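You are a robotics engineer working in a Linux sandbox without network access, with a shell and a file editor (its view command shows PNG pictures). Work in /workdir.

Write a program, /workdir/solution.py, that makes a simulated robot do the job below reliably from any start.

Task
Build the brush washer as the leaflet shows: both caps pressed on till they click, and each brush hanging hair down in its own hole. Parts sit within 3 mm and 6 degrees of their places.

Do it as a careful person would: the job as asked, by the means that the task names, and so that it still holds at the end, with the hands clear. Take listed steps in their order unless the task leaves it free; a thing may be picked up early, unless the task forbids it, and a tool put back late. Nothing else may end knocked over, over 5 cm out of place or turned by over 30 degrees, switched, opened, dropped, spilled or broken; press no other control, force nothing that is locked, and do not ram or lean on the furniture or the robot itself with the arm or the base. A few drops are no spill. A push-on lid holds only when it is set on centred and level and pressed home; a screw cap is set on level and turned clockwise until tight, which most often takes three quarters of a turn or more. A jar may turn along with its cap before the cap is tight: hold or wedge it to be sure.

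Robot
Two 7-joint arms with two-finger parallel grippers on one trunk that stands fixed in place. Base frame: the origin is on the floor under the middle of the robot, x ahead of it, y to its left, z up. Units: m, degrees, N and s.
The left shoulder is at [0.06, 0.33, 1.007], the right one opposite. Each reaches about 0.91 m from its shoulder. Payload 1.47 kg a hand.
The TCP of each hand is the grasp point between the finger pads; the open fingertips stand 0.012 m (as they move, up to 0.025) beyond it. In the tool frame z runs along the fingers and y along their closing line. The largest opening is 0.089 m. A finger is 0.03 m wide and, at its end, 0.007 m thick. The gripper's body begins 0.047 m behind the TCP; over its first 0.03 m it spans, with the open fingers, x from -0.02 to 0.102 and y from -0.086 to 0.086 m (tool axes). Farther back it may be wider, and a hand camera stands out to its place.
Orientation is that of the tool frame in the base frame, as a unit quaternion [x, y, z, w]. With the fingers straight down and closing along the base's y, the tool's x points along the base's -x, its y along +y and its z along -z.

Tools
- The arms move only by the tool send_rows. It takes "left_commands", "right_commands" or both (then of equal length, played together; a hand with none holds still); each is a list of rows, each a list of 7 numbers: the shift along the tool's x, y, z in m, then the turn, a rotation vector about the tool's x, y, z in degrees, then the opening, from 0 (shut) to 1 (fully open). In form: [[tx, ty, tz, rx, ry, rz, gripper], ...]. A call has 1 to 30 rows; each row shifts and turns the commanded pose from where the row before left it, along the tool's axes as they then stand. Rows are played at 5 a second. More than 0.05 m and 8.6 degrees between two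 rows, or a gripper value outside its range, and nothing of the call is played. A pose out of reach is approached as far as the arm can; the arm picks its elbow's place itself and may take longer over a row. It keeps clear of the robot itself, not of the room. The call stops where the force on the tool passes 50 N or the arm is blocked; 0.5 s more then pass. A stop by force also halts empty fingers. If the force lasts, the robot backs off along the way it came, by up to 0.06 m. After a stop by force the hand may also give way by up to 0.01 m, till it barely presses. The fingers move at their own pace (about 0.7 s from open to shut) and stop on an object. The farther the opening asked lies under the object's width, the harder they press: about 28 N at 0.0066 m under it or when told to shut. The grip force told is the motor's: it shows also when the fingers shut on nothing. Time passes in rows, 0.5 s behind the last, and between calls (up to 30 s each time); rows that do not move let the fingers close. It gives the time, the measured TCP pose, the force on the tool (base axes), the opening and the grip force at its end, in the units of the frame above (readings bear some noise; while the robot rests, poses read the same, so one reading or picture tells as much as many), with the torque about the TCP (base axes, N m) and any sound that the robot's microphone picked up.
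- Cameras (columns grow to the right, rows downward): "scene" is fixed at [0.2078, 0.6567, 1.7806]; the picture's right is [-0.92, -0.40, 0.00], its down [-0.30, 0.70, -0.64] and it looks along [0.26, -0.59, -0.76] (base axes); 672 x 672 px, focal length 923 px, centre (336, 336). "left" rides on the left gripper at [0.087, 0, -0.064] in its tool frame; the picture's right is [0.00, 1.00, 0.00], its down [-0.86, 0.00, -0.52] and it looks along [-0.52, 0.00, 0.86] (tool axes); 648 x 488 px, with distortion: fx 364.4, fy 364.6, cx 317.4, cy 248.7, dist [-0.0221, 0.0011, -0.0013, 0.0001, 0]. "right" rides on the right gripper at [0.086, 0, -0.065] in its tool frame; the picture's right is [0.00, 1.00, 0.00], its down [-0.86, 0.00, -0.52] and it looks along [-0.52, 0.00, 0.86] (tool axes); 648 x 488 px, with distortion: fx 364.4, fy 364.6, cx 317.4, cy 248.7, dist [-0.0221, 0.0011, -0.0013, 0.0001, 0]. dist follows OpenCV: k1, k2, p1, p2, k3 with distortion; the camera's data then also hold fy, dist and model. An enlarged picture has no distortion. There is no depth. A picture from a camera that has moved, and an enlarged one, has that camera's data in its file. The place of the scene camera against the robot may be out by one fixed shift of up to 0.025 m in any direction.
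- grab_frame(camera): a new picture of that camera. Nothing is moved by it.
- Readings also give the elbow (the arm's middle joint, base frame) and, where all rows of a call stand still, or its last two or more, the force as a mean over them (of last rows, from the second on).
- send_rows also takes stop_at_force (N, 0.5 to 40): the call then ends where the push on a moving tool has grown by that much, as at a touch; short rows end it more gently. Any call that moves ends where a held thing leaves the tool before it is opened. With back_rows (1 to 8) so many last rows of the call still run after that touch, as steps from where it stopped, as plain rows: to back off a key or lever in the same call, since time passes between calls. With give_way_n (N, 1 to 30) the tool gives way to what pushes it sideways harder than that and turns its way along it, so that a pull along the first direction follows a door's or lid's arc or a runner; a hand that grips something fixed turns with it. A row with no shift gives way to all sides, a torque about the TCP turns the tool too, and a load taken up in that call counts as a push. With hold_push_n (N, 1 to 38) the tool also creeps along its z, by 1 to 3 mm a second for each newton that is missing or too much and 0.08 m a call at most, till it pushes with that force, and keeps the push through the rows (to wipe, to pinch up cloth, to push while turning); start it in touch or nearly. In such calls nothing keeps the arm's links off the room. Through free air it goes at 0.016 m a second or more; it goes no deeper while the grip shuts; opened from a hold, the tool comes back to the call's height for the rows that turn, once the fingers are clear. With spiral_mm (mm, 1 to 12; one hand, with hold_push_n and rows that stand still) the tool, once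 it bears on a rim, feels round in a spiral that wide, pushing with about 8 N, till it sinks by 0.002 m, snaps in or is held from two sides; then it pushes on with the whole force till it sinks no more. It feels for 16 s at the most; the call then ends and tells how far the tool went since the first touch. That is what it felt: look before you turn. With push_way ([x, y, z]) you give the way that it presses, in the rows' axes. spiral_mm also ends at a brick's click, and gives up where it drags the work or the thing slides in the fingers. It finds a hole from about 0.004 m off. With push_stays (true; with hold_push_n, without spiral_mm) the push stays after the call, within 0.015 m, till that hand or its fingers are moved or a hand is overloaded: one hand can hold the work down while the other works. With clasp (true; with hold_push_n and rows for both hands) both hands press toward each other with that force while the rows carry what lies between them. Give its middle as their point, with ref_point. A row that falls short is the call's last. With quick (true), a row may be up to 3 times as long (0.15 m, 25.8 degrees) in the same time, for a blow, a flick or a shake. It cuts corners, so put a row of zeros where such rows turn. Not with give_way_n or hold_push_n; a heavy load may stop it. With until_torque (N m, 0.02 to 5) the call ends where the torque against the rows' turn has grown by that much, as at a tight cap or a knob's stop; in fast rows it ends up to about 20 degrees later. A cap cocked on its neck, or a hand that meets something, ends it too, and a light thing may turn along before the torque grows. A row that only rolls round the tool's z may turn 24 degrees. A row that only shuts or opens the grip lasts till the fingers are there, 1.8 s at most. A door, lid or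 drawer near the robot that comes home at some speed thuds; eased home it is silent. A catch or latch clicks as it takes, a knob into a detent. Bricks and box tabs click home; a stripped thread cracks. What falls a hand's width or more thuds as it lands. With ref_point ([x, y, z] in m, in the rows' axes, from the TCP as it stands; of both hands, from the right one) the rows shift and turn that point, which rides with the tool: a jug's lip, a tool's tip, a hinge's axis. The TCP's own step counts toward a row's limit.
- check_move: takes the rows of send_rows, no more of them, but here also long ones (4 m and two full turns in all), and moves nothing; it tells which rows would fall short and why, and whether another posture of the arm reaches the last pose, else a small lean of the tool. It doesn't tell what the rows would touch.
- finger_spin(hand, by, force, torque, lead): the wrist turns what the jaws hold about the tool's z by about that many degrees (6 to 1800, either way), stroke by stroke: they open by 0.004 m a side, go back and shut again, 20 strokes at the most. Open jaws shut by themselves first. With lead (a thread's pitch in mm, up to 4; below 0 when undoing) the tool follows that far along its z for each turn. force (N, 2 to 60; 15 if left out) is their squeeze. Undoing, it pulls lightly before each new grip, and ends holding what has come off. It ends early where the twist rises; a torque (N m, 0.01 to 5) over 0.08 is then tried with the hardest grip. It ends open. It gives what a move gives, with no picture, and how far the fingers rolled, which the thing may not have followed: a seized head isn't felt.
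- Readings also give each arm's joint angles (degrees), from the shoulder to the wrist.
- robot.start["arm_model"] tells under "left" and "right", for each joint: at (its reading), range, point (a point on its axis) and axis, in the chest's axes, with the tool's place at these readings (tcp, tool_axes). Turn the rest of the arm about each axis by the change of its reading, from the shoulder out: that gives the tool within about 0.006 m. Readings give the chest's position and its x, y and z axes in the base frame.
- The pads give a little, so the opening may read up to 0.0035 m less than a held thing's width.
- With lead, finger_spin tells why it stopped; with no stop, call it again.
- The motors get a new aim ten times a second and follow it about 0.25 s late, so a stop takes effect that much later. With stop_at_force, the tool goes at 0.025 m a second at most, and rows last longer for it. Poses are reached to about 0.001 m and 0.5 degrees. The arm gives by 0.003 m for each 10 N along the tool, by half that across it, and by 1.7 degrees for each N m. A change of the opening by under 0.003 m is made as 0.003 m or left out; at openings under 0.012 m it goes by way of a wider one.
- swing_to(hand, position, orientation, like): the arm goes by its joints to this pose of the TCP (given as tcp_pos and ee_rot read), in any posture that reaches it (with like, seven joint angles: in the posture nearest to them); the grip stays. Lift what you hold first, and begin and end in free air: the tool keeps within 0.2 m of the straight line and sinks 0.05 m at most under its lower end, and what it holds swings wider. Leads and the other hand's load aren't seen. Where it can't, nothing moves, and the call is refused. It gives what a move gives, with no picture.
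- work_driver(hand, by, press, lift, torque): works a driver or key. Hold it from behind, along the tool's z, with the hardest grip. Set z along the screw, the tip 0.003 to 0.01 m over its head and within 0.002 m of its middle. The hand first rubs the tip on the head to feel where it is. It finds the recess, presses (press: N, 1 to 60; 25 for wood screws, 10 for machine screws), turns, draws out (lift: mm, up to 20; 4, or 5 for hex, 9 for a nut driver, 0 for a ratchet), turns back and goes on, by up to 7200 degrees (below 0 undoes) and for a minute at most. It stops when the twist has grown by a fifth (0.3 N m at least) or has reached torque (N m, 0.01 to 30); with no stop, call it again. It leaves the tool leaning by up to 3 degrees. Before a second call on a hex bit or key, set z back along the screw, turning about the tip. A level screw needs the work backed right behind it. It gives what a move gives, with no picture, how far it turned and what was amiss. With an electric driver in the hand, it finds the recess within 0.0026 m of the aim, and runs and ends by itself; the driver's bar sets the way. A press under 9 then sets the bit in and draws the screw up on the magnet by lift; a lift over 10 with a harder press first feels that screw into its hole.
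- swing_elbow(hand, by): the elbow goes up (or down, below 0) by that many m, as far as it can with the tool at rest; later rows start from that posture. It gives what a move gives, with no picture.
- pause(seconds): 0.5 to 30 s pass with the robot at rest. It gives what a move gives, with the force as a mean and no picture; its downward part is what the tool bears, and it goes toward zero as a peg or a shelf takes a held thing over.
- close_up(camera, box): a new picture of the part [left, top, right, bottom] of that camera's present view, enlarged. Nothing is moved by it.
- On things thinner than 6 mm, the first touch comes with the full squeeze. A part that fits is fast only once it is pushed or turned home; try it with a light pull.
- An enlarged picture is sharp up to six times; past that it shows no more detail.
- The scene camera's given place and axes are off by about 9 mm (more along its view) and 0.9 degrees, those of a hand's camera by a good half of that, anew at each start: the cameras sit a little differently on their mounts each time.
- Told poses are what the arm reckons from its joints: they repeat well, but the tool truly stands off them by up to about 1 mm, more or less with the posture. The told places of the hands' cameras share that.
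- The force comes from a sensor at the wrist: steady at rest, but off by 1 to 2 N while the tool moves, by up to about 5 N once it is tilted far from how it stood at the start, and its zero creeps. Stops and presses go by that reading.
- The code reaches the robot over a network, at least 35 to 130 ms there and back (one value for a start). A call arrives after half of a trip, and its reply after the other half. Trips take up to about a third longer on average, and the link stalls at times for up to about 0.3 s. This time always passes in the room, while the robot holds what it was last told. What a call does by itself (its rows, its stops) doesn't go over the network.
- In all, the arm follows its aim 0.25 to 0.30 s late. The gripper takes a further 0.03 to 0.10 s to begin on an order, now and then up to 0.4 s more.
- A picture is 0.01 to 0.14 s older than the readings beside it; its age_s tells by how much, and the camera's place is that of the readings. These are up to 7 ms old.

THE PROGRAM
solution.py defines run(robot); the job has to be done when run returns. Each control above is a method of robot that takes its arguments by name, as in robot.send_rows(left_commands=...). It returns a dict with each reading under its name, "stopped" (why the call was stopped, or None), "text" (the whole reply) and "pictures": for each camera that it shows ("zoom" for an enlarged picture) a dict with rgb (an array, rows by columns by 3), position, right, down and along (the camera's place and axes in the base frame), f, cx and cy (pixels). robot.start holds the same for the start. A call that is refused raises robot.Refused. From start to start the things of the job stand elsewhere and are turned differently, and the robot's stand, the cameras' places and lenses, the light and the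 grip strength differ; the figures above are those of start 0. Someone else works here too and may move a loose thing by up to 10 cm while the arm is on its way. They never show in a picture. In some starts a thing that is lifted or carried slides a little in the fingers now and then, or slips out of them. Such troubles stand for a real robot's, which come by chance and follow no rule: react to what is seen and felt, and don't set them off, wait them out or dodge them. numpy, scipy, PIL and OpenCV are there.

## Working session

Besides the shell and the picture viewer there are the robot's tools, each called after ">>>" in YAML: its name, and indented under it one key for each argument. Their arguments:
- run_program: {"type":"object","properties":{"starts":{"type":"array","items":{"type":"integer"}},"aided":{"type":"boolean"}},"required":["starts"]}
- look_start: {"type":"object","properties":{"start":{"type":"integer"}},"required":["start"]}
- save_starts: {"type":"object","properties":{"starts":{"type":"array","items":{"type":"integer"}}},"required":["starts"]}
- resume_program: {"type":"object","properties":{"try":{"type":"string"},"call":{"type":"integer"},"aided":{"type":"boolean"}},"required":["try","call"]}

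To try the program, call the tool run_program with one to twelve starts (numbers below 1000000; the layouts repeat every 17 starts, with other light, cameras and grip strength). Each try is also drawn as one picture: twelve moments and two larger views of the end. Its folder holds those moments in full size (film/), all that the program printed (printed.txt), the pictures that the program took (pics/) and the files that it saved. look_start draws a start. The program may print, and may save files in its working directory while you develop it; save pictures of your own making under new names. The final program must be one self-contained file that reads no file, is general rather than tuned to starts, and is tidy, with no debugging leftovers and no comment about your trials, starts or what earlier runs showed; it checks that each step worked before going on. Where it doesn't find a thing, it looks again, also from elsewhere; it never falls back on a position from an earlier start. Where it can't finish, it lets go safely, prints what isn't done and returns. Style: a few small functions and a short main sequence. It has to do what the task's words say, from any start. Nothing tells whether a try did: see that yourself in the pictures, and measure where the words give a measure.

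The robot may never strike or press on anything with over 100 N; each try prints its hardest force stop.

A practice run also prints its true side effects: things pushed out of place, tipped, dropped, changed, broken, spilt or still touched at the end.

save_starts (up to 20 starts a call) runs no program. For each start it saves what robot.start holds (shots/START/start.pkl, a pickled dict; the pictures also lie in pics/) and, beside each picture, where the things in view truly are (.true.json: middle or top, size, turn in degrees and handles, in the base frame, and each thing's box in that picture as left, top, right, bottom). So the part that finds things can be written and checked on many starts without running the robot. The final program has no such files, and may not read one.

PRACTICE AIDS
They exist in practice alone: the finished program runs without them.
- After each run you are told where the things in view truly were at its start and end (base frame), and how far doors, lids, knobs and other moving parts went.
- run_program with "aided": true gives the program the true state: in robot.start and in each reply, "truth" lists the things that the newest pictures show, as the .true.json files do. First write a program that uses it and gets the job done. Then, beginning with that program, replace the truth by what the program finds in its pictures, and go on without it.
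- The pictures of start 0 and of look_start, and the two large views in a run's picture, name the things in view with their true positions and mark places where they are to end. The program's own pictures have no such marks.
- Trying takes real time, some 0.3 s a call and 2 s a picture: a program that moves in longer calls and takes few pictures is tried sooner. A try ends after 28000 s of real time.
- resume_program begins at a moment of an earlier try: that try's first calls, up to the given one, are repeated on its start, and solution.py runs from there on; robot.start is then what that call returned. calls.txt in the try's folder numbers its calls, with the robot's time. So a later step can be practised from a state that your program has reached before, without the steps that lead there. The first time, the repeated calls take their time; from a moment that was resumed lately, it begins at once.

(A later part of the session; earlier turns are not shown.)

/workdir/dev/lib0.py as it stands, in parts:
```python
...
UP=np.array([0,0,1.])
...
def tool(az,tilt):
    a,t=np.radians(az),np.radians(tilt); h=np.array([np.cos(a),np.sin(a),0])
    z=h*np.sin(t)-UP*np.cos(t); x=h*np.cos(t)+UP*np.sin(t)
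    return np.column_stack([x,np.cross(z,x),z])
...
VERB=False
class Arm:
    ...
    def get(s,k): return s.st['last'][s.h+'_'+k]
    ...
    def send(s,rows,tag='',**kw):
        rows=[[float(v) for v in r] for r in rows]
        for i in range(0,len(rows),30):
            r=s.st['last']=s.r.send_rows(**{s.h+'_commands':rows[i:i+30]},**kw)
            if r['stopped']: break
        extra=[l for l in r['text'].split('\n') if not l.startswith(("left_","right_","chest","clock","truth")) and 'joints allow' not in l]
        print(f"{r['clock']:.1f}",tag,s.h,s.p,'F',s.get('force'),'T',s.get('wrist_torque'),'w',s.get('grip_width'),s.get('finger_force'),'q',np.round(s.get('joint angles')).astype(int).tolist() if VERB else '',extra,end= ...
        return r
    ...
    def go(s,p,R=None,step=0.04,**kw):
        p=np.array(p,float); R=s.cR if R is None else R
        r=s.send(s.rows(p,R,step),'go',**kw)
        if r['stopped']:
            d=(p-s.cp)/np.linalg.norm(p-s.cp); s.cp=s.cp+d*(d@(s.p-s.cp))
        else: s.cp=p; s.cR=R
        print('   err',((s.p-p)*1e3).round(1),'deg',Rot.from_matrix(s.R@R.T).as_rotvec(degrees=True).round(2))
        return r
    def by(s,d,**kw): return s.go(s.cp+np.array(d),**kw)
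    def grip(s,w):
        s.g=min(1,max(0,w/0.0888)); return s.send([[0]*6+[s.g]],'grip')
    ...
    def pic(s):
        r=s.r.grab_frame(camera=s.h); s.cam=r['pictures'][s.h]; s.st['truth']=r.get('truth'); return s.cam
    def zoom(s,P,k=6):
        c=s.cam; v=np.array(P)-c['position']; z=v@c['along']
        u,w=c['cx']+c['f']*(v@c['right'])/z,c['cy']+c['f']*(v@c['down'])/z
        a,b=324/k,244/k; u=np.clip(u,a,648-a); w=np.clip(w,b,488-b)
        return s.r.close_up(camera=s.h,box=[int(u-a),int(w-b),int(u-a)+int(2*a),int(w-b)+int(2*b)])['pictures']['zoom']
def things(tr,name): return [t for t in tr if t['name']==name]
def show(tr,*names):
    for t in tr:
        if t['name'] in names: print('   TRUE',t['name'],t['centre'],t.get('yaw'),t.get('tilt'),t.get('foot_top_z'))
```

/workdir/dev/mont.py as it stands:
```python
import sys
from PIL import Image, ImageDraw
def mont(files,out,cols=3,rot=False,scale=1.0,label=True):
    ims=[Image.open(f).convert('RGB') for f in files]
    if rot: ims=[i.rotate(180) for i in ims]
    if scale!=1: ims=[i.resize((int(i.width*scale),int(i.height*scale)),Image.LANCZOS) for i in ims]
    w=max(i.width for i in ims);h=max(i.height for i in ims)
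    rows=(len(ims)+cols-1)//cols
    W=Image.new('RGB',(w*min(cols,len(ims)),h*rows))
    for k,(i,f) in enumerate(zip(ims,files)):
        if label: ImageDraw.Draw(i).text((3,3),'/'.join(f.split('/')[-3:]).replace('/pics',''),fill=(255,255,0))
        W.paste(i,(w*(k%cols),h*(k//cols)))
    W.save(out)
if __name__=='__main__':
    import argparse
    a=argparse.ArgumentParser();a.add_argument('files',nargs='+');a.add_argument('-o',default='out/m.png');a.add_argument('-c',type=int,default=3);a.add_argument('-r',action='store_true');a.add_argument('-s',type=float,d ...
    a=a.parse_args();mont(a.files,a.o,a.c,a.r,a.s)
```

View /workdir/out/a.png

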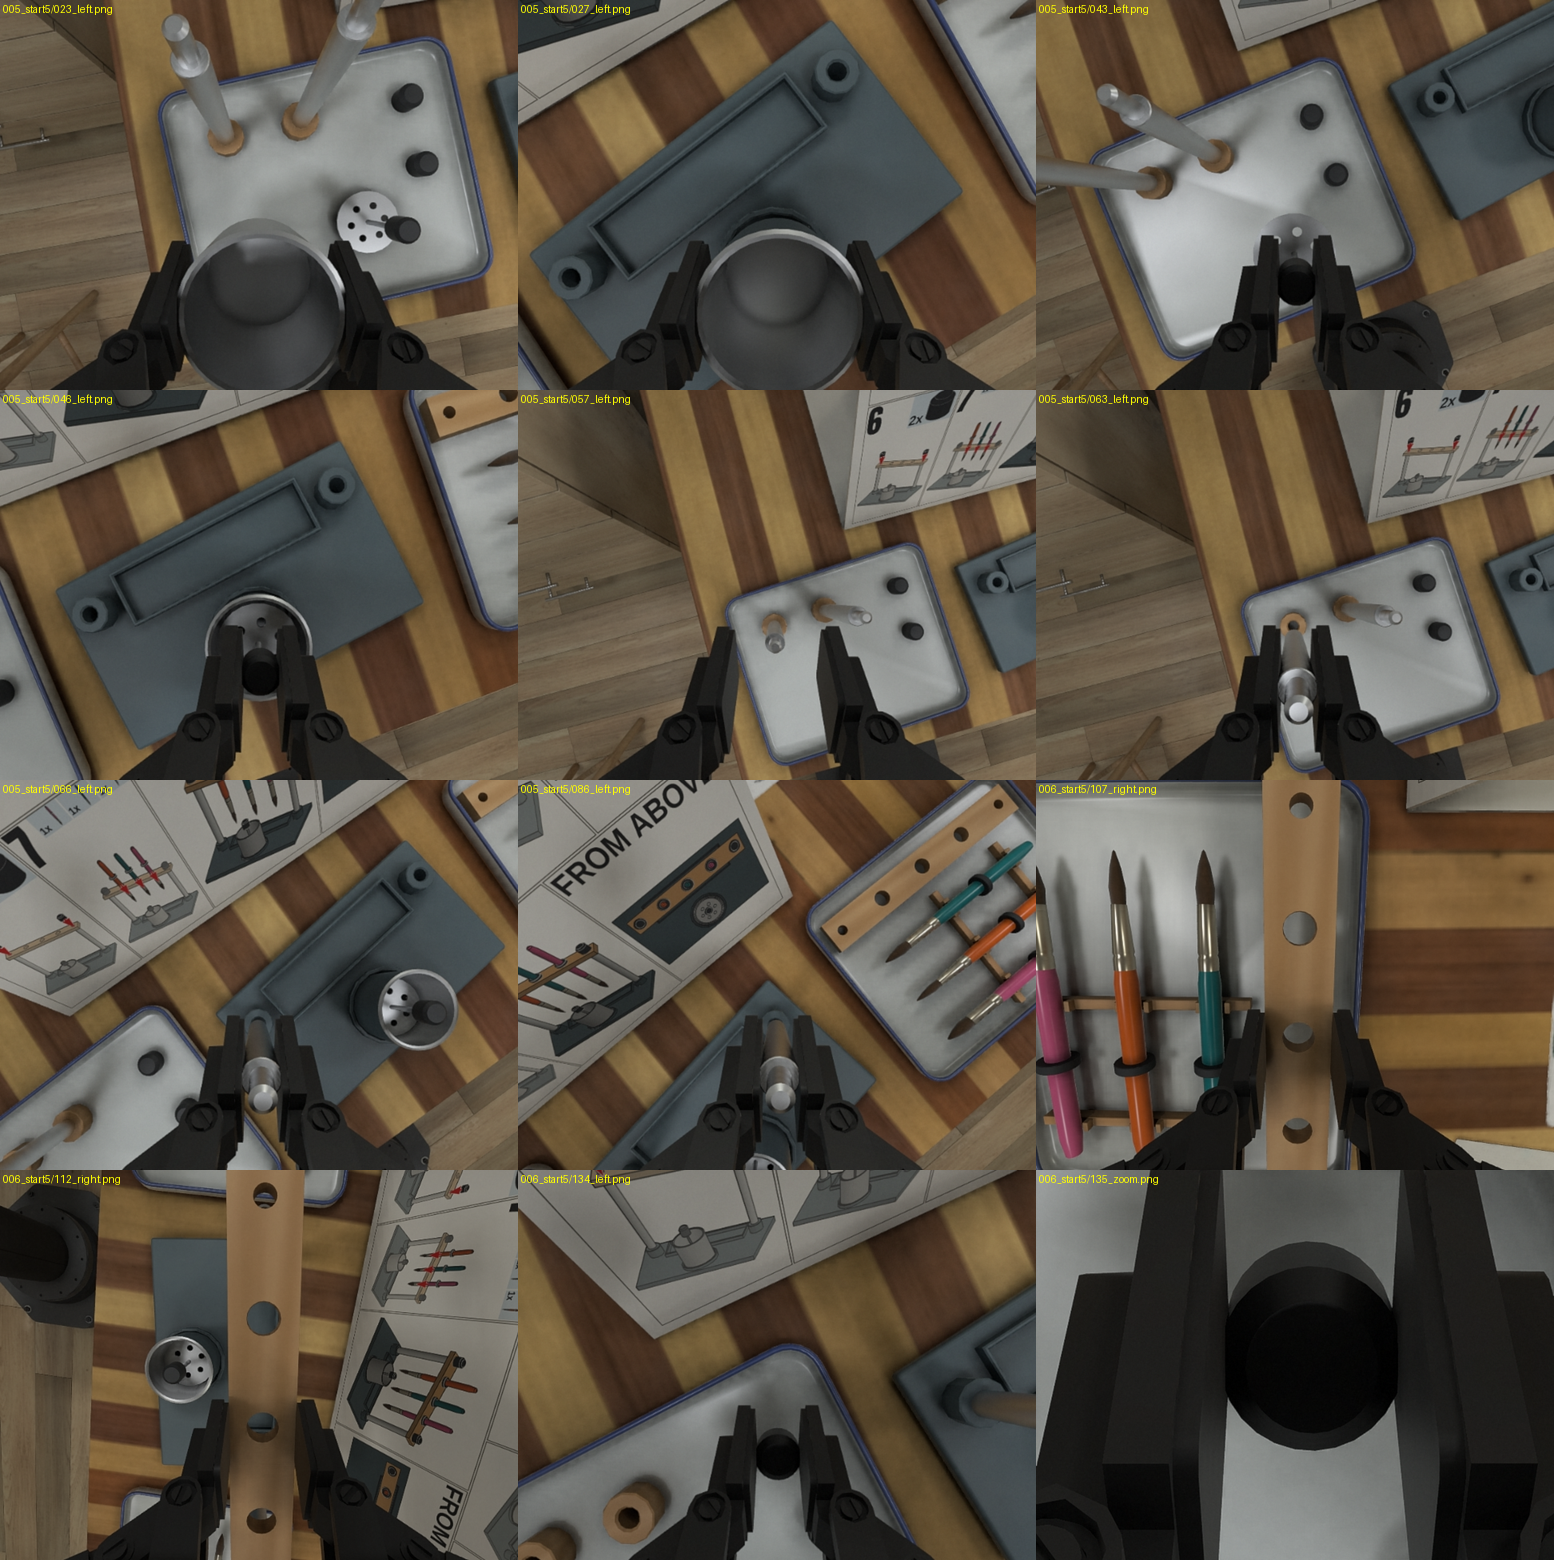

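View /workdir/out/b.png

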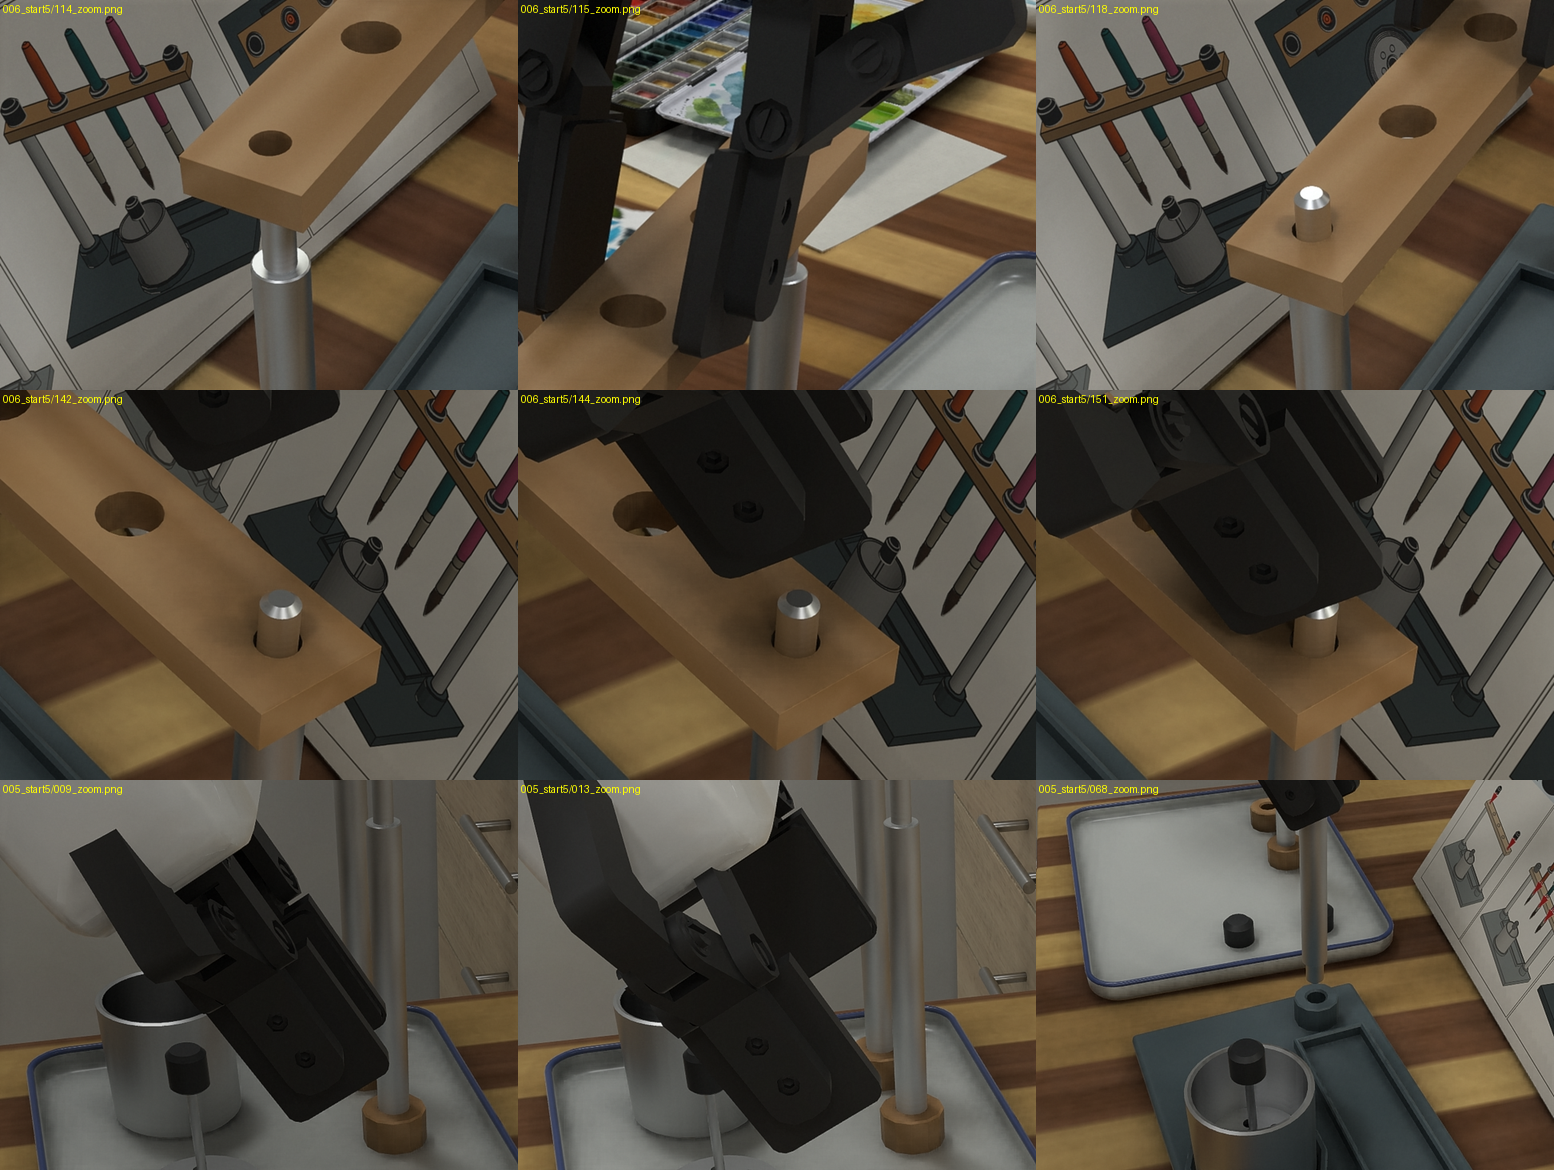

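```bash
cd /workdir && for r in 006 007 008; do echo "== $r"; grep -n -E "TRUE|cap z|grip" runs/${r}_start5/printed.txt | cut -c1-170 | tail -42; done; sed -n 100,190p runs/007_start5/calls.txt | tr '\n' ';'; diff <(tail -40 runs/007_start5/solution.py) <(tail -40 runs/008_start5/solution.py) | head -80
```

```text
== 006
82:cap z [ 0.6869 -0.2106  0.9341]
85:cap z [ 0.6871 -0.2109  0.9328]
86:   TRUE washer base [0.64, -0.137, 0.774] -83.0 0 [0.76, 0.788]
87:   TRUE washer post [0.664, -0.038, 0.853] -108.0 1 [0.774, 0.933]
88:   TRUE washer post [0.689, -0.226, 0.853] -118.0 1 [0.774, 0.933]
89:   TRUE brush rail [0.677, -0.133, 0.918] -82.0 1 [0.913, 0.923]
90:   TRUE post cap [0.688, -0.21, 0.933] -97.0 0 [0.925, 0.941]
91:   TRUE post cap [0.634, 0.061, 0.772] -87.0 0 [0.764, 0.78]
94:138.6 grip left [ 0.6858 -0.2083  0.9568] F [-0.5, -0.8, 0.5] T [0.13, -0.04, 0.08] w 0.0344 0.1 q [40, 63, 6, 34, -11, 52, 10] []
97:   TRUE washer base [0.64, -0.137, 0.774] -83.0 0 [0.76, 0.788]
98:   TRUE washer post [0.664, -0.038, 0.853] -108.0 1 [0.774, 0.933]
99:   TRUE washer post [0.689, -0.226, 0.853] -118.0 1 [0.774, 0.933]
100:   TRUE brush rail [0.677, -0.133, 0.918] -82.0 1 [0.913, 0.923]
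101:   TRUE post cap [0.688, -0.209, 0.931] -96.0 1 [0.923, 0.939]
102:   TRUE post cap [0.634, 0.061, 0.772] -87.0 0 [0.764, 0.78]
105:144.9 grip left [0.632  0.0619 1.0309] F [-0.4, -0.8, 0.5] T [0.12, -0.02, 0.08] w 0.0344 0.0 q [19, 9, 6, 108, -2, 32, 2] []
110:149.4 grip left [0.631  0.0616 0.7948] F [-0.3, -0.8, 0.8] T [0.12, 0.0, 0.07] w 0.0199 27.7 q [23, 32, 1, 118, -8, -1, 7] []
115:   TRUE washer post [0.664, -0.038, 0.853] -108.0 1 [0.774, 0.933]
116:   TRUE washer post [0.689, -0.226, 0.853] -118.0 1 [0.774, 0.933]
123:cap z [ 0.6641 -0.0386  0.9408]
124:   TRUE washer post [0.664, -0.039, 0.853] -108.0 1 [0.774, 0.933]
125:   TRUE washer post [0.689, -0.226, 0.853] -118.0 1 [0.774, 0.933]
126:   TRUE post cap [0.688, -0.21, 0.931] -96.0 1 [0.923, 0.939]
127:   TRUE post cap [0.663, -0.039, 0.941] -98.0 0 [0.933, 0.949]
130:cap z [ 0.664  -0.0385  0.9407]
133:cap z [ 0.6647 -0.0389  0.9407]
136:cap z [ 0.6654 -0.0389  0.9405]
139:cap z [ 0.6656 -0.0388  0.9404]
142:cap z [ 0.6668 -0.0394  0.9407]
143:   TRUE washer base [0.64, -0.137, 0.774] -83.0 0 [0.76, 0.788]
144:   TRUE washer post [0.665, -0.039, 0.853] -108.0 2 [0.774, 0.933]
145:   TRUE washer post [0.69, -0.227, 0.853] -118.0 1 [0.774, 0.933]
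146:   TRUE brush rail [0.679, -0.134, 0.918] -83.0 1 [0.913, 0.923]
147:   TRUE post cap [0.689, -0.211, 0.931] -97.0 1 [0.923, 0.939]
148:   TRUE post cap [0.666, -0.04, 0.941] -98.0 2 [0.932, 0.949]
151:164.7 grip left [ 0.6626 -0.0379  0.9632] F [0.0, -0.8, 0.6] T [0.13, 0.03, 0.06] w 0.0344 0.1 q [22, 27, 10, 95, -5, 26, -2] []
154:   TRUE washer base [0.64, -0.137, 0.774] -83.0 0 [0.76, 0.788]
155:   TRUE washer post [0.664, -0.038, 0.853] -108.0 1 [0.774, 0.933]
156:   TRUE washer post [0.689, -0.226, 0.853] -118.0 1 [0.774, 0.933]
157:   TRUE brush rail [0.677, -0.133, 0.918] -82.0 1 [0.913, 0.923]
158:   TRUE post cap [0.688, -0.209, 0.931] -97.0 1 [0.923, 0.939]
159:   TRUE post cap [0.664, -0.04, 0.933] -95.0 1 [0.924, 0.941]
== 007
1:167.0 grip left [ 0.6622 -0.0397  1.0137] F [-0.2, -0.7, 0.4] T [0.11, -0.01, 0.06] w 0.0 22.8 q  []
14:   TRUE washer base [0.64, -0.137, 0.774] -83.0 0 [0.76, 0.788]
15:   TRUE washer post [0.666, -0.038, 0.853] -108.0 2 [0.774, 0.933]
16:   TRUE washer post [0.69, -0.227, 0.853] -118.0 1 [0.774, 0.933]
17:   TRUE brush rail [0.68, -0.134, 0.918] -83.0 1 [0.912, 0.923]
18:   TRUE post cap [0.688, -0.213, 0.931] -98.0 1 [0.923, 0.939]
19:   TRUE post cap [0.556, -0.006, 0.77] 73.0 88 [0.756, 0.783]
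21:183.6 grip left [ 0.6656 -0.0401  0.9617] F [-0.1, -0.8, 0.6] T [0.13, 0.02, 0.06] w 0.004 0.1 q  []
24:   TRUE washer base [0.64, -0.137, 0.774] -83.0 0 [0.76, 0.788]
25:   TRUE washer post [0.662, -0.038, 0.853] -109.0 2 [0.774, 0.933]
26:   TRUE washer post [0.689, -0.226, 0.853] -118.0 1 [0.774, 0.933]
27:   TRUE brush rail [0.675, -0.132, 0.918] -81.0 0 [0.913, 0.923]
28:   TRUE post cap [0.686, -0.211, 0.931] -96.0 0 [0.923, 0.939]
29:   TRUE post cap [0.556, -0.006, 0.77] 73.0 88 [0.756, 0.783]
31:   TRUE washer base [0.64, -0.137, 0.774] -83.0 0 [0.76, 0.788]
32:   TRUE washer post [0.662, -0.038, 0.853] -110.0 1 [0.774, 0.933]
33:   TRUE washer post [0.69, -0.226, 0.854] -117.0 2 [0.774, 0.933]
34:   TRUE brush rail [0.677, -0.131, 0.918] -80.0 3 [0.912, 0.924]
35:   TRUE post cap [0.69, -0.21, 0.931] -95.0 3 [0.922, 0.94]
36:   TRUE post cap [0.556, -0.006, 0.77] 73.0 88 [0.756, 0.783]
== 008
1:   TRUE post cap [0.687, -0.212, 0.931] -98.0 1 [0.923, 0.939]
2:   TRUE post cap [0.556, -0.006, 0.77] 73.0 88 [0.756, 0.783]
3:   TRUE post cap [0.687, -0.212, 0.931] -98.0 1 [0.923, 0.939]
4:   TRUE post cap [0.556, -0.006, 0.77] 73.0 88 [0.756, 0.783]
5:169.2 grip left [ 0.6622 -0.0398  1.0133] F [-0.2, -0.7, 0.5] T [0.13, 0.01, 0.06] w 0.0 22.5 q  []
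6:   TRUE post cap [0.687, -0.212, 0.931] -98.0 1 [0.923, 0.939]
7:   TRUE post cap [0.556, -0.006, 0.77] 73.0 88 [0.756, 0.783]
100 107.5 s close_up;101 107.6 s grab_frame;102 108.4 s send_rows;103 108.5 s grab_frame;104 109.6 s send_rows;105 110.6 s send_rows;106 110.7 s grab_frame;107 114.0 s send_rows;108 114.1 s grab_frame;109 116.5 s send_rows;110 117.3 s send_rows;111 119.3 s send_rows;112 120.7 s send_rows;113 122.0 s send_rows;114 123.0 s send_rows;115 123.0 s grab_frame;116 123.2 s close_up;117 125.0 s send_rows;118 125.1 s grab_frame;119 127.6 s send_rows;120 128.4 s send_rows;121 128.5 s grab_frame;122 128.6 s close_up;123 131.3 s send_rows;124 131.4 s close_up;125 131.5 s grab_frame;126 132.9 s send_rows;127 134.0 s send_rows;128 135.0 s send_rows;129 136.0 s send_rows;130 137.1 s send_rows;131 137.2 s close_up;132 137.3 s grab_frame;133 138.2 s send_rows;134 139.2 s send_rows;135 140.3 s send_rows;136 140.4 s grab_frame;137 143.5 s send_rows;138 145.1 s send_rows;139 147.0 s send_rows;140 148.4 s send_rows;141 149.7 s send_rows;142 150.7 s send_rows;143 150.8 s grab_frame;144 150.9 s close_up;145 152.5 s send_rows;146 152.6 s grab_frame;147 153.9 s send_rows;148 154.8 s send_rows;149 154.9 s grab_frame;150 155.1 s close_up;151 156.7 s send_rows;152 156.8 s close_up;153 156.9 s grab_frame;154 157.9 s send_rows;155 159.0 s send_rows;156 160.0 s send_rows;157 161.1 s send_rows;158 162.1 s send_rows;159 162.2 s close_up;160 162.3 s grab_frame;161 163.2 s send_rows;162 164.6 s send_rows;163 165.8 s send_rows;164 167.0 s send_rows;165 167.2 s grab_frame;166 168.2 s send_rows;167 171.0 s send_rows;168 171.1 s close_up;169 171.9 s send_rows;170 172.8 s send_rows;171 173.6 s send_rows;172 174.4 s send_rows;173 175.3 s send_rows;174 176.1 s send_rows;175 177.0 s send_rows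;176 177.8 s send_rows;177 178.6 s send_rows;178 179.4 s send_rows;179 179.6 s close_up;180 179.7 s grab_frame;181 181.3 s pause;182 183.6 s send_rows;183 184.5 s send_rows;184 185.3 s send_rows;185 185.4 s grab_frame;186 185.5 s close_up;187 188.2 s send_rows;188 188.3 s grab_frame;189 190.9 s send_rows;190 192.3 s send_rows;0a1,11
>         R=R0 if R is None else R
>         rv=Rot.from_matrix(R0.T@R).as_rotvec(degrees=True)
>         n=int(max(1,np.ceil(np.linalg.norm(p-p0)/step),np.ceil(np.linalg.norm(rv)/8)))
>         rows=[];Rc=R0
>         for i in range(n):
>             rows.append([*(Rc.T@(p-p0)/n),*(rv/n),s.g]); Rc=Rc@Rot.from_rotvec(rv/n,degrees=True).as_matrix()
>         return rows
>     def go(s,p,R=None,step=0.04,**kw):
>         p=np.array(p,float); R=s.cR if R is None else R
>         r=s.send(s.rows(p,R,step),'go',**kw)
>         if r['stopped']:
27,40c38,40
<     T=tool(-35,31); tip=np.array([.664,-.039,0]); corner=T@np.array([-.014,0,.0235])
<     L.grip(0); R.pic()
<     L.go(tip+[0,0,.96]-corner,T)
<     L.go(tip+[0,0,.93]-corner,T,step=.003,stop_at_force=3); R.zoom(tip+[0,0,.935],6)
<     for k in range(10):
<         r=L.by([0,0,-.002])
<         if 'click' in r['text']: break
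<     R.zoom(tip+[0,0,.935],6);tell('post cap','washer post','brush rail','washer base')
<     r=robot.pause(seconds=1); print(r['left_tcp_pos'],r['left_force'])
<     L.grip(0.004)
<     L.by([0,0,.005]); L.by([0,0,.03]); tell('post cap','washer post','brush rail','washer base'); R.zoom(tip+[0,0,.935],6)
<     r=L.send([[0]*6+[0]]*10,hold_push_n=30,push_way=[float(v) for v in L.cR.T@-UP]); tell('post cap','washer post','brush rail','washer base')
<     r=L.send([[0]*6+[0]]*10)
<     print(L.cp,L.p); L.by([0,0,.03])
---
>     tell('post cap'); R.pic(); R.zoom([.664,-.039,.935],6); L.pic();L.zoom([.664,-.039,.935],4)
>     robot.pause(seconds=1); tell('post cap')
>     L.grip(0); tell('post cap')
```

```bash
cd /workdir && cat > dev/e6.py <<'EOF'
import cv2
class K:
    def __init__(s,m):
        s.at=np.radians(m['at']); s.pt=np.array(m['point'])+[0,0,1.007]; s.ax=np.array(m['axis']); s.ax/=np.linalg.norm(s.ax,axis=1)[:,None]
        s.lim=np.radians(m['range']); s.T=np.eye(4); s.T[:3,:3]=np.array(m['tool_axes']).T; s.T[:3,3]=np.array(m['tcp'])+[0,0,1.007]
    def fk(s,q):
        R=np.eye(3); t=np.zeros(3); P=[];A=[]
        for i in range(7):
            P.append(R@s.pt[i]+t); A.append(R@s.ax[i])
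            Ri=cv2.Rodrigues(s.ax[i]*(q[i]-s.at[i]))[0]; t=t+R@(s.pt[i]-Ri@s.pt[i]); R=R@Ri
        p=R@s.T[:3,3]+t; P=np.array(P);A=np.array(A)
        return p,R@s.T[:3,:3],np.vstack([np.cross(A,p-P).T,A.T*.3]),P
    def ik(s,p,R,q,n=100):
        q=np.radians(q)
        for i in range(n):
            p1,R1,J,P=s.fk(q); e=np.r_[p-p1,.3*cv2.Rodrigues(R@R1.T)[0].ravel()]
            if np.linalg.norm(e)<1e-5: return np.degrees(q)
            dq=J.T@np.linalg.solve(J@J.T+1e-4*np.eye(6),e); q=np.clip(q+dq*min(1,.2/abs(dq).max()),*s.lim.T)
def run(robot):
    global VERB; VERB=True
    st={'last':robot.start}; 
    st['last']=robot.pause(seconds=.5)
    L=Arm(robot,'left',st); R=Arm(robot,'right',st)
    tr=robot.grab_frame(camera='scene')['truth']
    c=lambda n,i=0:np.array(things(tr,n)[i]['centre'])
    def tell(*n):
        r=robot.grab_frame(camera='scene'); show(r['truth'],*n); return r['truth']
    def swing(A,p,T,like):
        q=K(robot.start['arm_model'][A.h]).ik(np.array(p),T,like)
        r=st['last']=robot.swing_to(hand=A.h,position=[float(v) for v in p],orientation=[float(v) for v in Rot.from_matrix(T).as_quat()],like=[float(v) for v in q])
        A.cp=np.array(p); A.cR=T; print('swing',r['clock'],q.round(),A.get('joint angles'),A.get('elbow'),r['stopped'])
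    base=c('washer base'); a=np.radians(things(tr,'washer base')[0]['yaw']); bx=np.array([np.cos(a),np.sin(a),0]); by=np.cross(UP,bx)
    base[2]=0; mid=base+.036*by
    R.go([.46,-.36,1.07],tool(0,36)); L.go([.46,.3,1.07],tool(0,36))
    swing(R,[.46,-.36,1.07],tool(0,36),[-70,60,85,140,-90,70,45]); swing(L,[.46,.3,1.07],tool(0,36),[-70,60,85,140,-90,70,45])
    z=robot.close_up(camera='left',box=[0,0,648,488])['pictures']['zoom']; print({k:v for k,v in z.items() if k!='rgb'},z['rgb'].shape)
    z=robot.close_up(camera='left',box=[0,0,200,200])['pictures']['zoom']; print({k:v for k,v in z.items() if k!='rgb'},z['rgb'].shape)
    z=L.pic(); print({k:v for k,v in z.items() if k!='rgb'})
    P=c('post cap',0); T=tool(-25,31); corner=T@np.array([-.011,0,.023])
    g=P*[1,1,0]+[0,0,0.7695]-corner
    L.go([g[0],g[1],1.0],T); L.grip(.035); L.go(g+[0,0,.02],T); L.go(g,T,step=.01,stop_at_force=6); L.grip(0); off=L.R.T@(P-L.p); L.by([0,0,.03])
    L.go([g[0],g[1],1.0],T); T=tool(-35,31)
    tr2=tell('washer post','brush rail'); t=things(tr2,'brush rail')[0]; a=np.radians(t['yaw']); tip=np.array(t['centre'])*[1,1,0]-.095*np.array([np.cos(a),np.sin(a),0])
    L.go(tip+[0,0,.97]-T@off-.03*T[:,0]*[1,1,0],T); L.pic(); L.zoom(tip+[0,0,.935],5)
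    L.go(tip+[0,0,.946]-T@off,T); L.pic(); L.zoom(tip+[0,0,.935],5)
    L.go(tip+[0,0,.925]-T@off,T,step=.003,stop_at_force=3); print('cap z',L.p+L.R@off); tell('post cap')
    r=L.send([[0]*7]*5,'spiral',hold_push_n=12,spiral_mm=4,push_way=[float(v) for v in L.cR.T@-UP]); print('cap z',L.p+L.R@off); tell('post cap','brush rail')
    L.cp=L.p
    if (L.p+L.R@off)[2]<.937:
      for k in range(14):
        r=L.by([0,0,-.003]); print('cap z',L.p+L.R@off)
        if 'click' in r['text']: break
    tell('post cap','washer post','brush rail','washer base')
    L.go(L.p+[0,0,.001]); L.grip(.035); L.by([0,0,.06]); tell('post cap','washer post','brush rail','washer base')
    L.go([.58,.2,1.02],tool(-70,70))
    P=c('orange brush'); a=np.radians(things(tr,'orange brush')[0]['yaw']+90); d=np.array([np.cos(a),np.sin(a),0])
    T=tool(np.degrees(a)-180,-20); g=P-.049*d-T@[0,0,.0135]
    R.go([g[0],g[1],1.0],tool(-45,10)); R.go(g+[0,0,.15],T); R.grip(.03); R.pic(); R.go(g+[0,0,.03]); R.pic(); R.go(g,step=.01,stop_at_force=5); R.grip(0); off=R.R.T@(P-R.p); R.by([0,0,.03]); R.pic(); tell('orange brush')
    R.go([g[0]-.03,g[1],1.05]); T=tool(20,70)
    t=things(tell('brush rail'),'brush rail')[0]; a=np.radians(t['yaw']); hole=np.array(t['centre'])*[1,1,0]-.048*np.array([np.cos(a),np.sin(a),0])
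    R.go(hole+[0,-.15,1.03]-T@off,T); R.go(hole+[0,0,1.025]-T@off,T); R.pic(); R.zoom(hole+[0,0,.923],4); L.pic(); L.zoom(hole+[0,0,.99],1.6); tell('orange brush')
    R.go(hole+[0,0,.897]-T@off,T,step=.01,stop_at_force=4); R.pic(); L.zoom(hole+[0,0,.93],1.6); tell('orange brush','brush rail')
    R.grip(.03); R.by(-.05*T[:,2]); R.pic(); L.zoom(hole+[0,0,.93],1.6); tell('orange brush','brush rail')
EOF
cat dev/lib0.py dev/e6.py > solution.py
```

```text
(no output)
```

>>> resume_program:
  try: "006_start5"
  call: 108
  aided: true

```text
start 5: the program ran to its end; ended at 197 s after 62 calls; force stops 0; side effects: none; picture: runs/011_start5/film.png
truly, at the start (base frame, m): washer base middle [0.64, -0.137, 0.774], turned -83.0 degrees; rinsing pot middle [0.592, 0.205, 0.792], turned -87.0 degrees; pot sieve middle [0.596, 0.115, 0.801], turned -87.0 degrees; washer post middle [0.682, 0.214, 0.845], turned -87.0 degrees; washer post middle [0.685, 0.154, 0.845], turned -87.0 degrees; brush rail middle [0.711, -0.422, 0.769], turned -91.0 degrees; orange brush middle [0.621, -0.423, 0.778], turned -1.0 degrees; teal brush middle [0.665, -0.423, 0.778], turned -1.0 degrees; pink brush middle [0.577, -0.422, 0.778], turned -1.0 degrees; post cap middle [0.688, 0.064, 0.772], turned -87.0 degrees; post cap middle [0.634, 0.062, 0.772], turned -87.0 degrees
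truly, at the end (base frame, m): washer base middle [0.64, -0.137, 0.774], turned -83.0 degrees; rinsing pot middle [0.61, -0.14, 0.8], turned -108.0 degrees; pot sieve middle [0.61, -0.139, 0.813], turned -88.0 degrees; washer post middle [0.664, -0.037, 0.853], turned -103.0 degrees; washer post middle [0.689, -0.225, 0.853], turned -120.0 degrees; brush rail middle [0.677, -0.13, 0.918], turned -82.0 degrees; orange brush middle [0.669, -0.083, 0.9], turned 25.0 degrees; teal brush middle [0.664, -0.424, 0.778], turned -1.0 degrees; pink brush middle [0.576, -0.422, 0.778], turned -1.0 degrees; post cap middle [0.565, 0.17, 0.774], turned -131.0 degrees; post cap middle [0.634, 0.061, 0.772], turned -87.0 degrees; washer part tray middle [0.63, 0.141, 0.77], turned -87.0 degrees; washer leaflet middle [0.865, -0.105, 0.893], turned -90.0 degrees; hanging part tray middle [0.645, -0.421, 0.768], turned -91.0 degrees
truly, parts that move: brush drawer slides from 0 (shut) to 300 (open) mm: 0 at the start, 0 to 0 on the way, 0 at the end
9, 84, 98] []
173.9 go right [ 0.619 -0.475  0.82 ] F [-0.9, -0.1, 1.3] T [-0.02, -0.12, -0.04] w 0.0304 0.0 q [-71, 68, 74, 90, -46, 72, 98] []   err [-1.1  1.6 -0.7] deg [ 0.2   0.04 -0.15]
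176.2 go right [ 0.6196 -0.4763  0.7929] F [-0.9, -0.4, 1.4] T [0.03, -0.09, -0.04] w 0.0304 0.1 q [-71, 69, 72, 91, -47, 69, 98] ["stopped in row 4 (right hand): the force on the tool changed by as much as was asked; the commanded pose now lies on the row's line, as far along as the tool got"]   err [-0.5  0.3  2.2] deg [ 0.2   0.04 -0.15]
177.4 grip right [ 0.6196 -0.4763  0.7931] F [-0.4, -0.2, 1.6] T [-0.02, -0.11, -0.03] w 0.012 27.5 q [-71, 69, 72, 91, -47, 69, 98] []
178.4 go right [ 0.6193 -0.476   0.8229] F [-0.6, -0.1, 0.8] T [-0.03, -0.07, -0.03] w 0.012 27.6 q [-71, 66, 73, 90, -45, 71, 97] []   err [-0.8  0.6 -0. ] deg [ 0.2   0.04 -0.15]
   TRUE orange brush [0.62, -0.422, 0.808] -1.0 90 [0.797, 0.819]
181.2 go right [ 0.5891 -0.4771  1.0493] F [-0.5, -0.2, 0.8] T [-0.01, -0.06, -0.02] w 0.012 27.8 q [-74, 52, 88, 77, -32, 95, 98] []   err [-1.  -0.5 -0.7] deg [ 0.19  0.18 -0.04]
   TRUE brush rail [0.676, -0.13, 0.918] -82.0 0 [0.913, 0.923]
185.4 go right [ 0.6547 -0.2385  1.0831] F [0.1, -1.1, -0.2] T [-0.01, 0.04, 0.19] w 0.012 28.4 q [-81, 56, 97, 122, -123, 20, 72] []   err [-0.4 -0.5 -0.2] deg [ 0.42 -0.08  0.1 ]
187.0 go right [ 0.6557 -0.0886  1.079 ] F [0.5, -1.1, 0.0] T [-0.03, 0.08, 0.22] w 0.012 28.2 q [-58, 54, 96, 119, -128, 38, 84] []   err [ 0.6 -0.6  0.7] deg [ 0.49 -0.07  0.01]
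   TRUE orange brush [0.669, -0.083, 1.025] 25.0 1 [0.937, 1.112]
193.7 go right [ 0.6552 -0.0874  0.954 ] F [0.4, -1.2, 1.0] T [-0.04, 0.11, 0.23] w 0.012 27.6 q [-53, 63, 84, 123, -151, 42, 97] ["stopped in row 13 (right hand): the force on the tool changed by as much as was asked; the commanded pose now lies on the row's line, as far along as the tool got"]   err [0.1 0.6 3.7] deg [ 0.51 -0.06  0.17]
   TRUE brush rail [0.677, -0.13, 0.918] -82.0 0 [0.913, 0.923]
   TRUE orange brush [0.669, -0.082, 0.9] 25.0 1 [0.813, 0.987]
195.8 grip right [ 0.6552 -0.0875  0.9544] F [0.4, -1.0, 0.4] T [-0.05, 0.12, 0.2] w 0.0304 0.1 q [-53, 63, 84, 123, -151, 42, 97] []
196.9 go right [ 0.6108 -0.1033  0.9719] F [0.6, -1.3, -0.1] T [0.0, 0.06, 0.25] w 0.0304 0.0 q [-62, 60, 90, 133, -149, 44, 98] []   err [-0.1  0.8  0.8] deg [ 0.39 -0.09 -0.05]
   TRUE brush rail [0.677, -0.13, 0.918] -82.0 0 [0.913, 0.923]
   TRUE orange brush [0.669, -0.083, 0.9] 25.0 0 [0.813, 0.987]
```

```bash
cd /workdir && cut -c1-420 runs/011_start5/printed.txt | head -60; ls runs/011_start5/pics/*.png; python3 dev/mont.py $(ls runs/011_start5/pics/*.png | grep -v scene | tail -15) -c 4 -s 0.7 -o out/a.png
```

```text
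118.5 go right [ 0.4597 -0.3602  1.0708] F [0.1, -0.3, -0.3] T [0.01, -0.01, 0.05] w 0.0452 0.1 q [10, -43, -14, 150, -12, 37, 5] []   err [-0.3 -0.2  0.8] deg [ 0.25  0.11 -0.04]
121.0 go left [0.459  0.3003 1.0701] F [-0.2, -0.6, 0.6] T [0.08, 0.0, 0.07] w 0.0348 0.1 q [-42, -54, 37, 147, 47, 49, -30] []   err [-1.   0.3  0.1] deg [-0.18 -0.22 -0.18]
swing 125.4 [-112.   74.  134.  144.  -69.   73.   44.] [-112.4, 73.4, 134.5, 143.7, -68.2, 72.8, 44.0] [-0.0092, -0.594, 1.1261] None
swing 129.4 [-104.   69.  136.  144.  -69.   74.   54.] [-104.4, 69.2, 136.2, 144.0, -69.3, 73.8, 54.1] [0.0301, 0.5909, 1.1458] None
{'position': array([0.4911, 0.3001, 1.1737]), 'right': array([ 0.0017, -1.    ,  0.0035]), 'down': array([-0.9961, -0.0021, -0.0882]), 'along': array([ 0.0882, -0.0032, -0.9961]), 'f': 354.0, 'cx': 317.2, 'cy': 247.4, 'age_s': 0.019} (488, 648, 3)
{'position': array([0.4911, 0.3002, 1.1738]), 'right': array([ 0.0013, -1.    ,  0.0033]), 'down': array([-0.9962, -0.0016, -0.0874]), 'along': array([ 0.0874, -0.0031, -0.9962]), 'f': 864.1, 'cx': 808.5, 'cy': 603.0, 'age_s': 0.019} (488, 648, 3)
{'position': array([0.4912, 0.3002, 1.1739]), 'right': array([ 0.0013, -1.    ,  0.0035]), 'down': array([-0.9962, -0.0017, -0.0873]), 'along': array([ 0.0873, -0.0033, -0.9962]), 'f': 364.4, 'cx': 317.4, 'cy': 248.7, 'fy': 364.6, 'dist': array([-0.0221,  0.0011, -0.0013,  0.0001,  0.    ]), 'model': 'radial', 'age_s': 0.026}
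132.3 go left [0.687  0.0649 1.    ] F [-0.6, -0.9, 0.3] T [0.13, -0.07, 0.08] w 0.0348 0.0 q [-34, 57, 87, 92, -75, 60, 36] []   err [ 0.2 -0.1  0. ] deg [0.37 0.14 0.03]
133.1 grip left [0.6868 0.0651 0.9996] F [-0.4, -0.6, 0.3] T [0.09, -0.04, 0.06] w 0.0348 0.0 q [-35, 57, 87, 92, -75, 60, 36] []
134.8 go left [0.6867 0.0644 0.8154] F [-0.4, -1.2, 1.0] T [0.17, -0.01, 0.08] w 0.0348 0.0 q [-31, 68, 70, 98, -94, 45, 48] []   err [-0.1 -0.6  0.5] deg [ 0.21 -0.05  0.01]
136.2 go left [0.6862 0.0649 0.7949] F [-0.3, -0.9, 0.7] T [0.14, 0.0, 0.08] w 0.0348 0.0 q [-30, 69, 68, 98, -96, 44, 49] []   err [-0.6 -0.1  0. ] deg [0.23 0.06 0.01]
137.6 grip left [0.6862 0.0652 0.7951] F [-0.4, -0.9, 0.7] T [0.14, -0.01, 0.08] w 0.0199 28.2 q [-30, 69, 68, 98, -96, 44, 49] []
138.4 go left [0.6867 0.0657 0.8242] F [-0.3, -0.8, 0.7] T [0.13, -0.01, 0.08] w 0.0199 27.7 q [-31, 67, 70, 98, -92, 45, 47] []   err [-0.1  0.7 -0.7] deg [0.2  0.06 0.12]
140.1 go left [0.6864 0.0654 1.0005] F [-0.1, -0.9, 0.1] T [0.12, -0.02, 0.08] w 0.0199 27.9 q [-35, 56, 86, 92, -74, 60, 36] []   err [-0.4  0.4  0.5] deg [0.2  0.06 0.12]
   TRUE washer post [0.664, -0.038, 0.853] -108.0 1 [0.774, 0.933]
   TRUE washer post [0.689, -0.226, 0.853] -118.0 1 [0.774, 0.933]
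   TRUE brush rail [0.677, -0.133, 0.918] -82.0 1 [0.913, 0.923]
141.4 go left [ 0.6398 -0.0217  0.9926] F [-0.3, -0.9, 0.2] T [0.15, -0.04, 0.07] w 0.0199 27.4 q [-27, 58, 86, 93, -75, 59, 35] []   err [-0.4  0.7 -0.5] deg [0.26 0.05 0.17]
142.7 go left [ 0.661  -0.0381  0.9686] F [-0.4, -1.0, 0.2] T [0.14, -0.03, 0.08] w 0.0199 28.3 q [-21, 60, 82, 88, -77, 57, 34] []   err [-0.2 -0.9 -0.5] deg [ 0.22 -0.09  0.15]
144.4 go left [ 0.6609 -0.0374  0.9638] F [-0.3, -0.9, 1.0] T [0.13, -0.02, 0.07] w 0.0199 27.5 q [-22, 60, 81, 88, -77, 57, 34] ["stopped in row 4 (left hand): the force on the tool changed by as much as was asked; the commanded pose now lies on the row's line, as far along as the tool got"]   err [-0.3 -0.2 15.7] deg [0.19 0.07 0.04]
cap z [ 0.6634 -0.0391  0.9407]
   TRUE post cap [0.663, -0.039, 0.941] -97.0 0 [0.933, 0.949]
   TRUE post cap [0.634, 0.061, 0.772] -87.0 0 [0.764, 0.78]
161.8 spiral left [ 0.6608 -0.0385  0.9643] F [0.2, -0.8, 8.3] T [0.11, -0.03, 0.07] w 0.0199 27.7 q [-22, 59, 79, 89, -74, 54, 32] ['the left tool went since the first touch: [-0.0005, -0.0005, 0.0002]']
cap z [ 0.6635 -0.0404  0.9412]
   TRUE brush rail [0.678, -0.135, 0.918] -82.0 1 [0.913, 0.923]
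   TRUE post cap [0.663, -0.041, 0.941] -99.0 1 [0.933, 0.949]
   TRUE post cap [0.634, 0.061, 0.772] -87.0 0 [0.764, 0.78]
   TRUE washer base [0.64, -0.137, 0.774] -83.0 0 [0.76, 0.788]
   TRUE washer post [0.664, -0.04, 0.854] -103.0 1 [0.774, 0.933]
   TRUE washer post [0.69, -0.227, 0.853] -120.0 1 [0.774, 0.933]
   TRUE brush rail [0.678, -0.135, 0.918] -82.0 1 [0.913, 0.923]
   TRUE post cap [0.663, -0.041, 0.941] -99.0 1 [0.933, 0.949]
   TRUE post cap [0.634, 0.061, 0.772] -87.0 0 [0.764, 0.78]
162.8 go left [ 0.6603 -0.0386  0.9643] F [0.1, -0.8, 7.6] T [0.13, -0.03, 0.06] w 0.0199 27.9 q [-21, 58, 79, 89, -75, 54, 34] []   err [-0.5 -0.1 -1. ] deg [-0.31 -0.41 -0.07]
164.3 grip left [ 0.6602 -0.0387  0.9638] F [0.1, -0.7, 0.4] T [0.11, 0.02, 0.04] w 0.0344 0.1 q [-22, 58, 79, 89, -74, 54, 34] ['heard: thud']
165.3 go left [ 0.6611 -0.0371  1.0179] F [0.4, -0.7, 0.6] T [0.13, 0.05, 0.05] w 0.0344 0.0 q [-21, 55, 82, 84, -69, 59, 30] []   err [ 0.3  1.4 -7.4] deg [-0.04 -0.   -0.15]
   TRUE washer base [0.64, -0.137, 0.774] -83.0 0 [0.76, 0.788]
   TRUE washer post [0.663, -0.037, 0.853] -103.0 1 [0.774, 0.933]
   TRUE washer post [0.689, -0.225, 0.853] -120.0 1 [0.774, 0.933]
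   TRUE brush rail [0.676, -0.13, 0.918] -82.0 0 [0.913, 0.923]
   TRUE post cap [0.565, 0.17, 0.774] -131.0 88 [0.76, 0.787]
   TRUE post cap [0.634, 0.061, 0.772] -87.0 0 [0.764, 0.78]
167.5 go left [0.5797 0.2006 1.014 ] F [-0.3, -1.8, 0.8] T [0.19, 0.02, 0.12] w 0.0344 0.1 q [-80, 102, 100, 127, -59, 42, -36] []   err [-0.3  0.6 -6. ] deg [ 0.06 -0.37  0.05]
169.5 go right [ 0.6199 -0.4763  0.9995] F [0.5, -0.1, 0.8] T [0.01, 0.08, -0.01] w 0.0452 0.0 q [-73, 50, 90, 93, -58, 84, 65] []   err [-0.2  0.3 -0.5] deg [ 0.48  0.11 -0.18]
171.5 go right [ 0.62   -0.4762  0.941 ] F [-0.6, -0.2, 1.1] T [-0.01, -0.08, -0.02] w 0.0452 0.1 q [-71, 60, 82, 82, -39, 84, 98] []   err [-0.1  0.4  0.3] deg [ 0.38 -0.01  0.09]
172.6 grip right [ 0.6198 -0.4769  0.9402] F [-0.7, -0.4, 0.9] T [0.01, -0.09, -0.03] w 0.0304 0.0 q [-71, 60, 82, 82, -39, 84, 98] []
173.9 go right [ 0.619 -0.475  0.82 ] F [-0.9, -0.1, 1.3] T [-0.02, -0.12, -0.04] w 0.0304 0.0 q [-71, 68, 74, 90, -46, 72, 98] []   err [-1.1  1.6 -0.7] deg [ 0.2   0.04 -0.15]
176.2 go right [ 0.6196 -0.4763  0.7929] F [-0.9, -0.4, 1.4] T [0.03, -0.09, -0.04] w 0.0304 0.1 q [-71, 69, 72, 91, -47, 69, 98] ["stopped in row 4 (right hand): the force on the tool changed by as much as was asked; the commanded pose now lies on the row's line, as far along as the tool got"]   err [-0.5  0.3  2.2] deg [ 0.2   0.04 -0.15]
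177.4 grip right [ 0.6196 -0.4763  0.7931] F [-0.4, -0.2, 1.6] T [-0.02, -0.11, -0.03] w 0.012 27.5 q [-71, 69, 72, 91, -47, 69, 98] []
178.4 go right [ 0.6193 -0.476   0.8229] F [-0.6, -0.1, 0.8] T [-0.03, -0.07, -0.03] w 0.012 27.6 q [-71, 66, 73, 90, -45, 71, 97] []   err [-0.8  0.6 -0. ] deg [ 0.2   0.04 -0.15]
   TRUE orange brush [0.62, -0.422, 0.808] -1.0 90 [0.797, 0.819]
181.2 go right [ 0.5891 -0.4771  1.0493] F [-0.5, -0.2, 0.8] T [-0.01, -0.06, -0.02] w 0.012 27.8 q [-74, 52, 88, 77, -32, 95, 98] []   err [-1.  -0.5 -0.7] deg [ 0.19  0.18 -0.04]
   TRUE brush rail [0.676, -0.13, 0.918] -82.0 0 [0.913, 0.923]
185.4 go right [ 0.6547 -0.2385  1.0831] F [0.1, -1.1, -0.2] T [-0.01, 0.04, 0.19] w 0.012 28.4 q [-81, 56, 97, 122, -123, 20, 72] []   err [-0.4 -0.5 -0.2] deg [ 0.42 -0.08  0.1 ]
187.0 go right [ 0.6557 -0.0886  1.079 ] F [0.5, -1.1, 0.0] T [-0.03, 0.08, 0.22] w 0.012 28.2 q [-58, 54, 96, 119, -128, 38, 84] []   err [ 0.6 -0.6  0.7] deg [ 0.49 -0.07  0.01]
   TRUE orange brush [0.669, -0.083, 1.025] 25.0 1 [0.937, 1.112]
193.7 go right [ 0.6552 -0.0874  0.954 ] F [0.4, -1.2, 1.0] T [-0.04, 0.11, 0.23] w 0.012 27.6 q [-53, 63, 84, 123, -151, 42, 97] ["stopped in row 13 (right hand): the force on the tool changed by as much as was asked; the commanded pose now lies on the row's line, as far along as the tool got"]   err [0.1 0.6 3.7] deg [ 0.51 -0.06  0.17]
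   TRUE brush rail [0.677, -0.13, 0.918] -82.0 0 [0.913, 0.923]
   TRUE orange brush [0.669, -0.082, 0.9] 25.0 1 [0.813, 0.987]
runs/011_start5/pics/130_right.png
runs/011_start5/pics/132_scene.png
runs/011_start5/pics/138_zoom.png
runs/011_start5/pics/139_zoom.png
runs/011_start5/pics/140_left.png
runs/011_start5/pics/150_scene.png
runs/011_start5/pics/152_left.png
runs/011_start5/pics/153_zoom.png
runs/011_start5/pics/155_left.png
runs/011_start5/pics/156_zoom.png
runs/011_start5/pics/158_scene.png
runs/011_start5/pics/161_scene.png
runs/011_start5/pics/162_scene.png
runs/011_start5/pics/166_scene.png
runs/011_start5/pics/171_right.png
runs/011_start5/pics/173_right.png
runs/011_start5/pics/178_right.png
runs/011_start5/pics/179_scene.png
runs/011_start5/pics/181_scene.png
runs/011_start5/pics/184_right.png
runs/011_start5/pics/185_zoom.png
runs/011_start5/pics/186_left.png
runs/011_start5/pics/187_zoom.png
runs/011_start5/pics/188_scene.png
runs/011_start5/pics/190_right.png
runs/011_start5/pics/191_zoom.png
runs/011_start5/pics/192_scene.png
runs/011_start5/pics/195_right.png
runs/011_start5/pics/196_zoom.png
runs/011_start5/pics/197_scene.png
```

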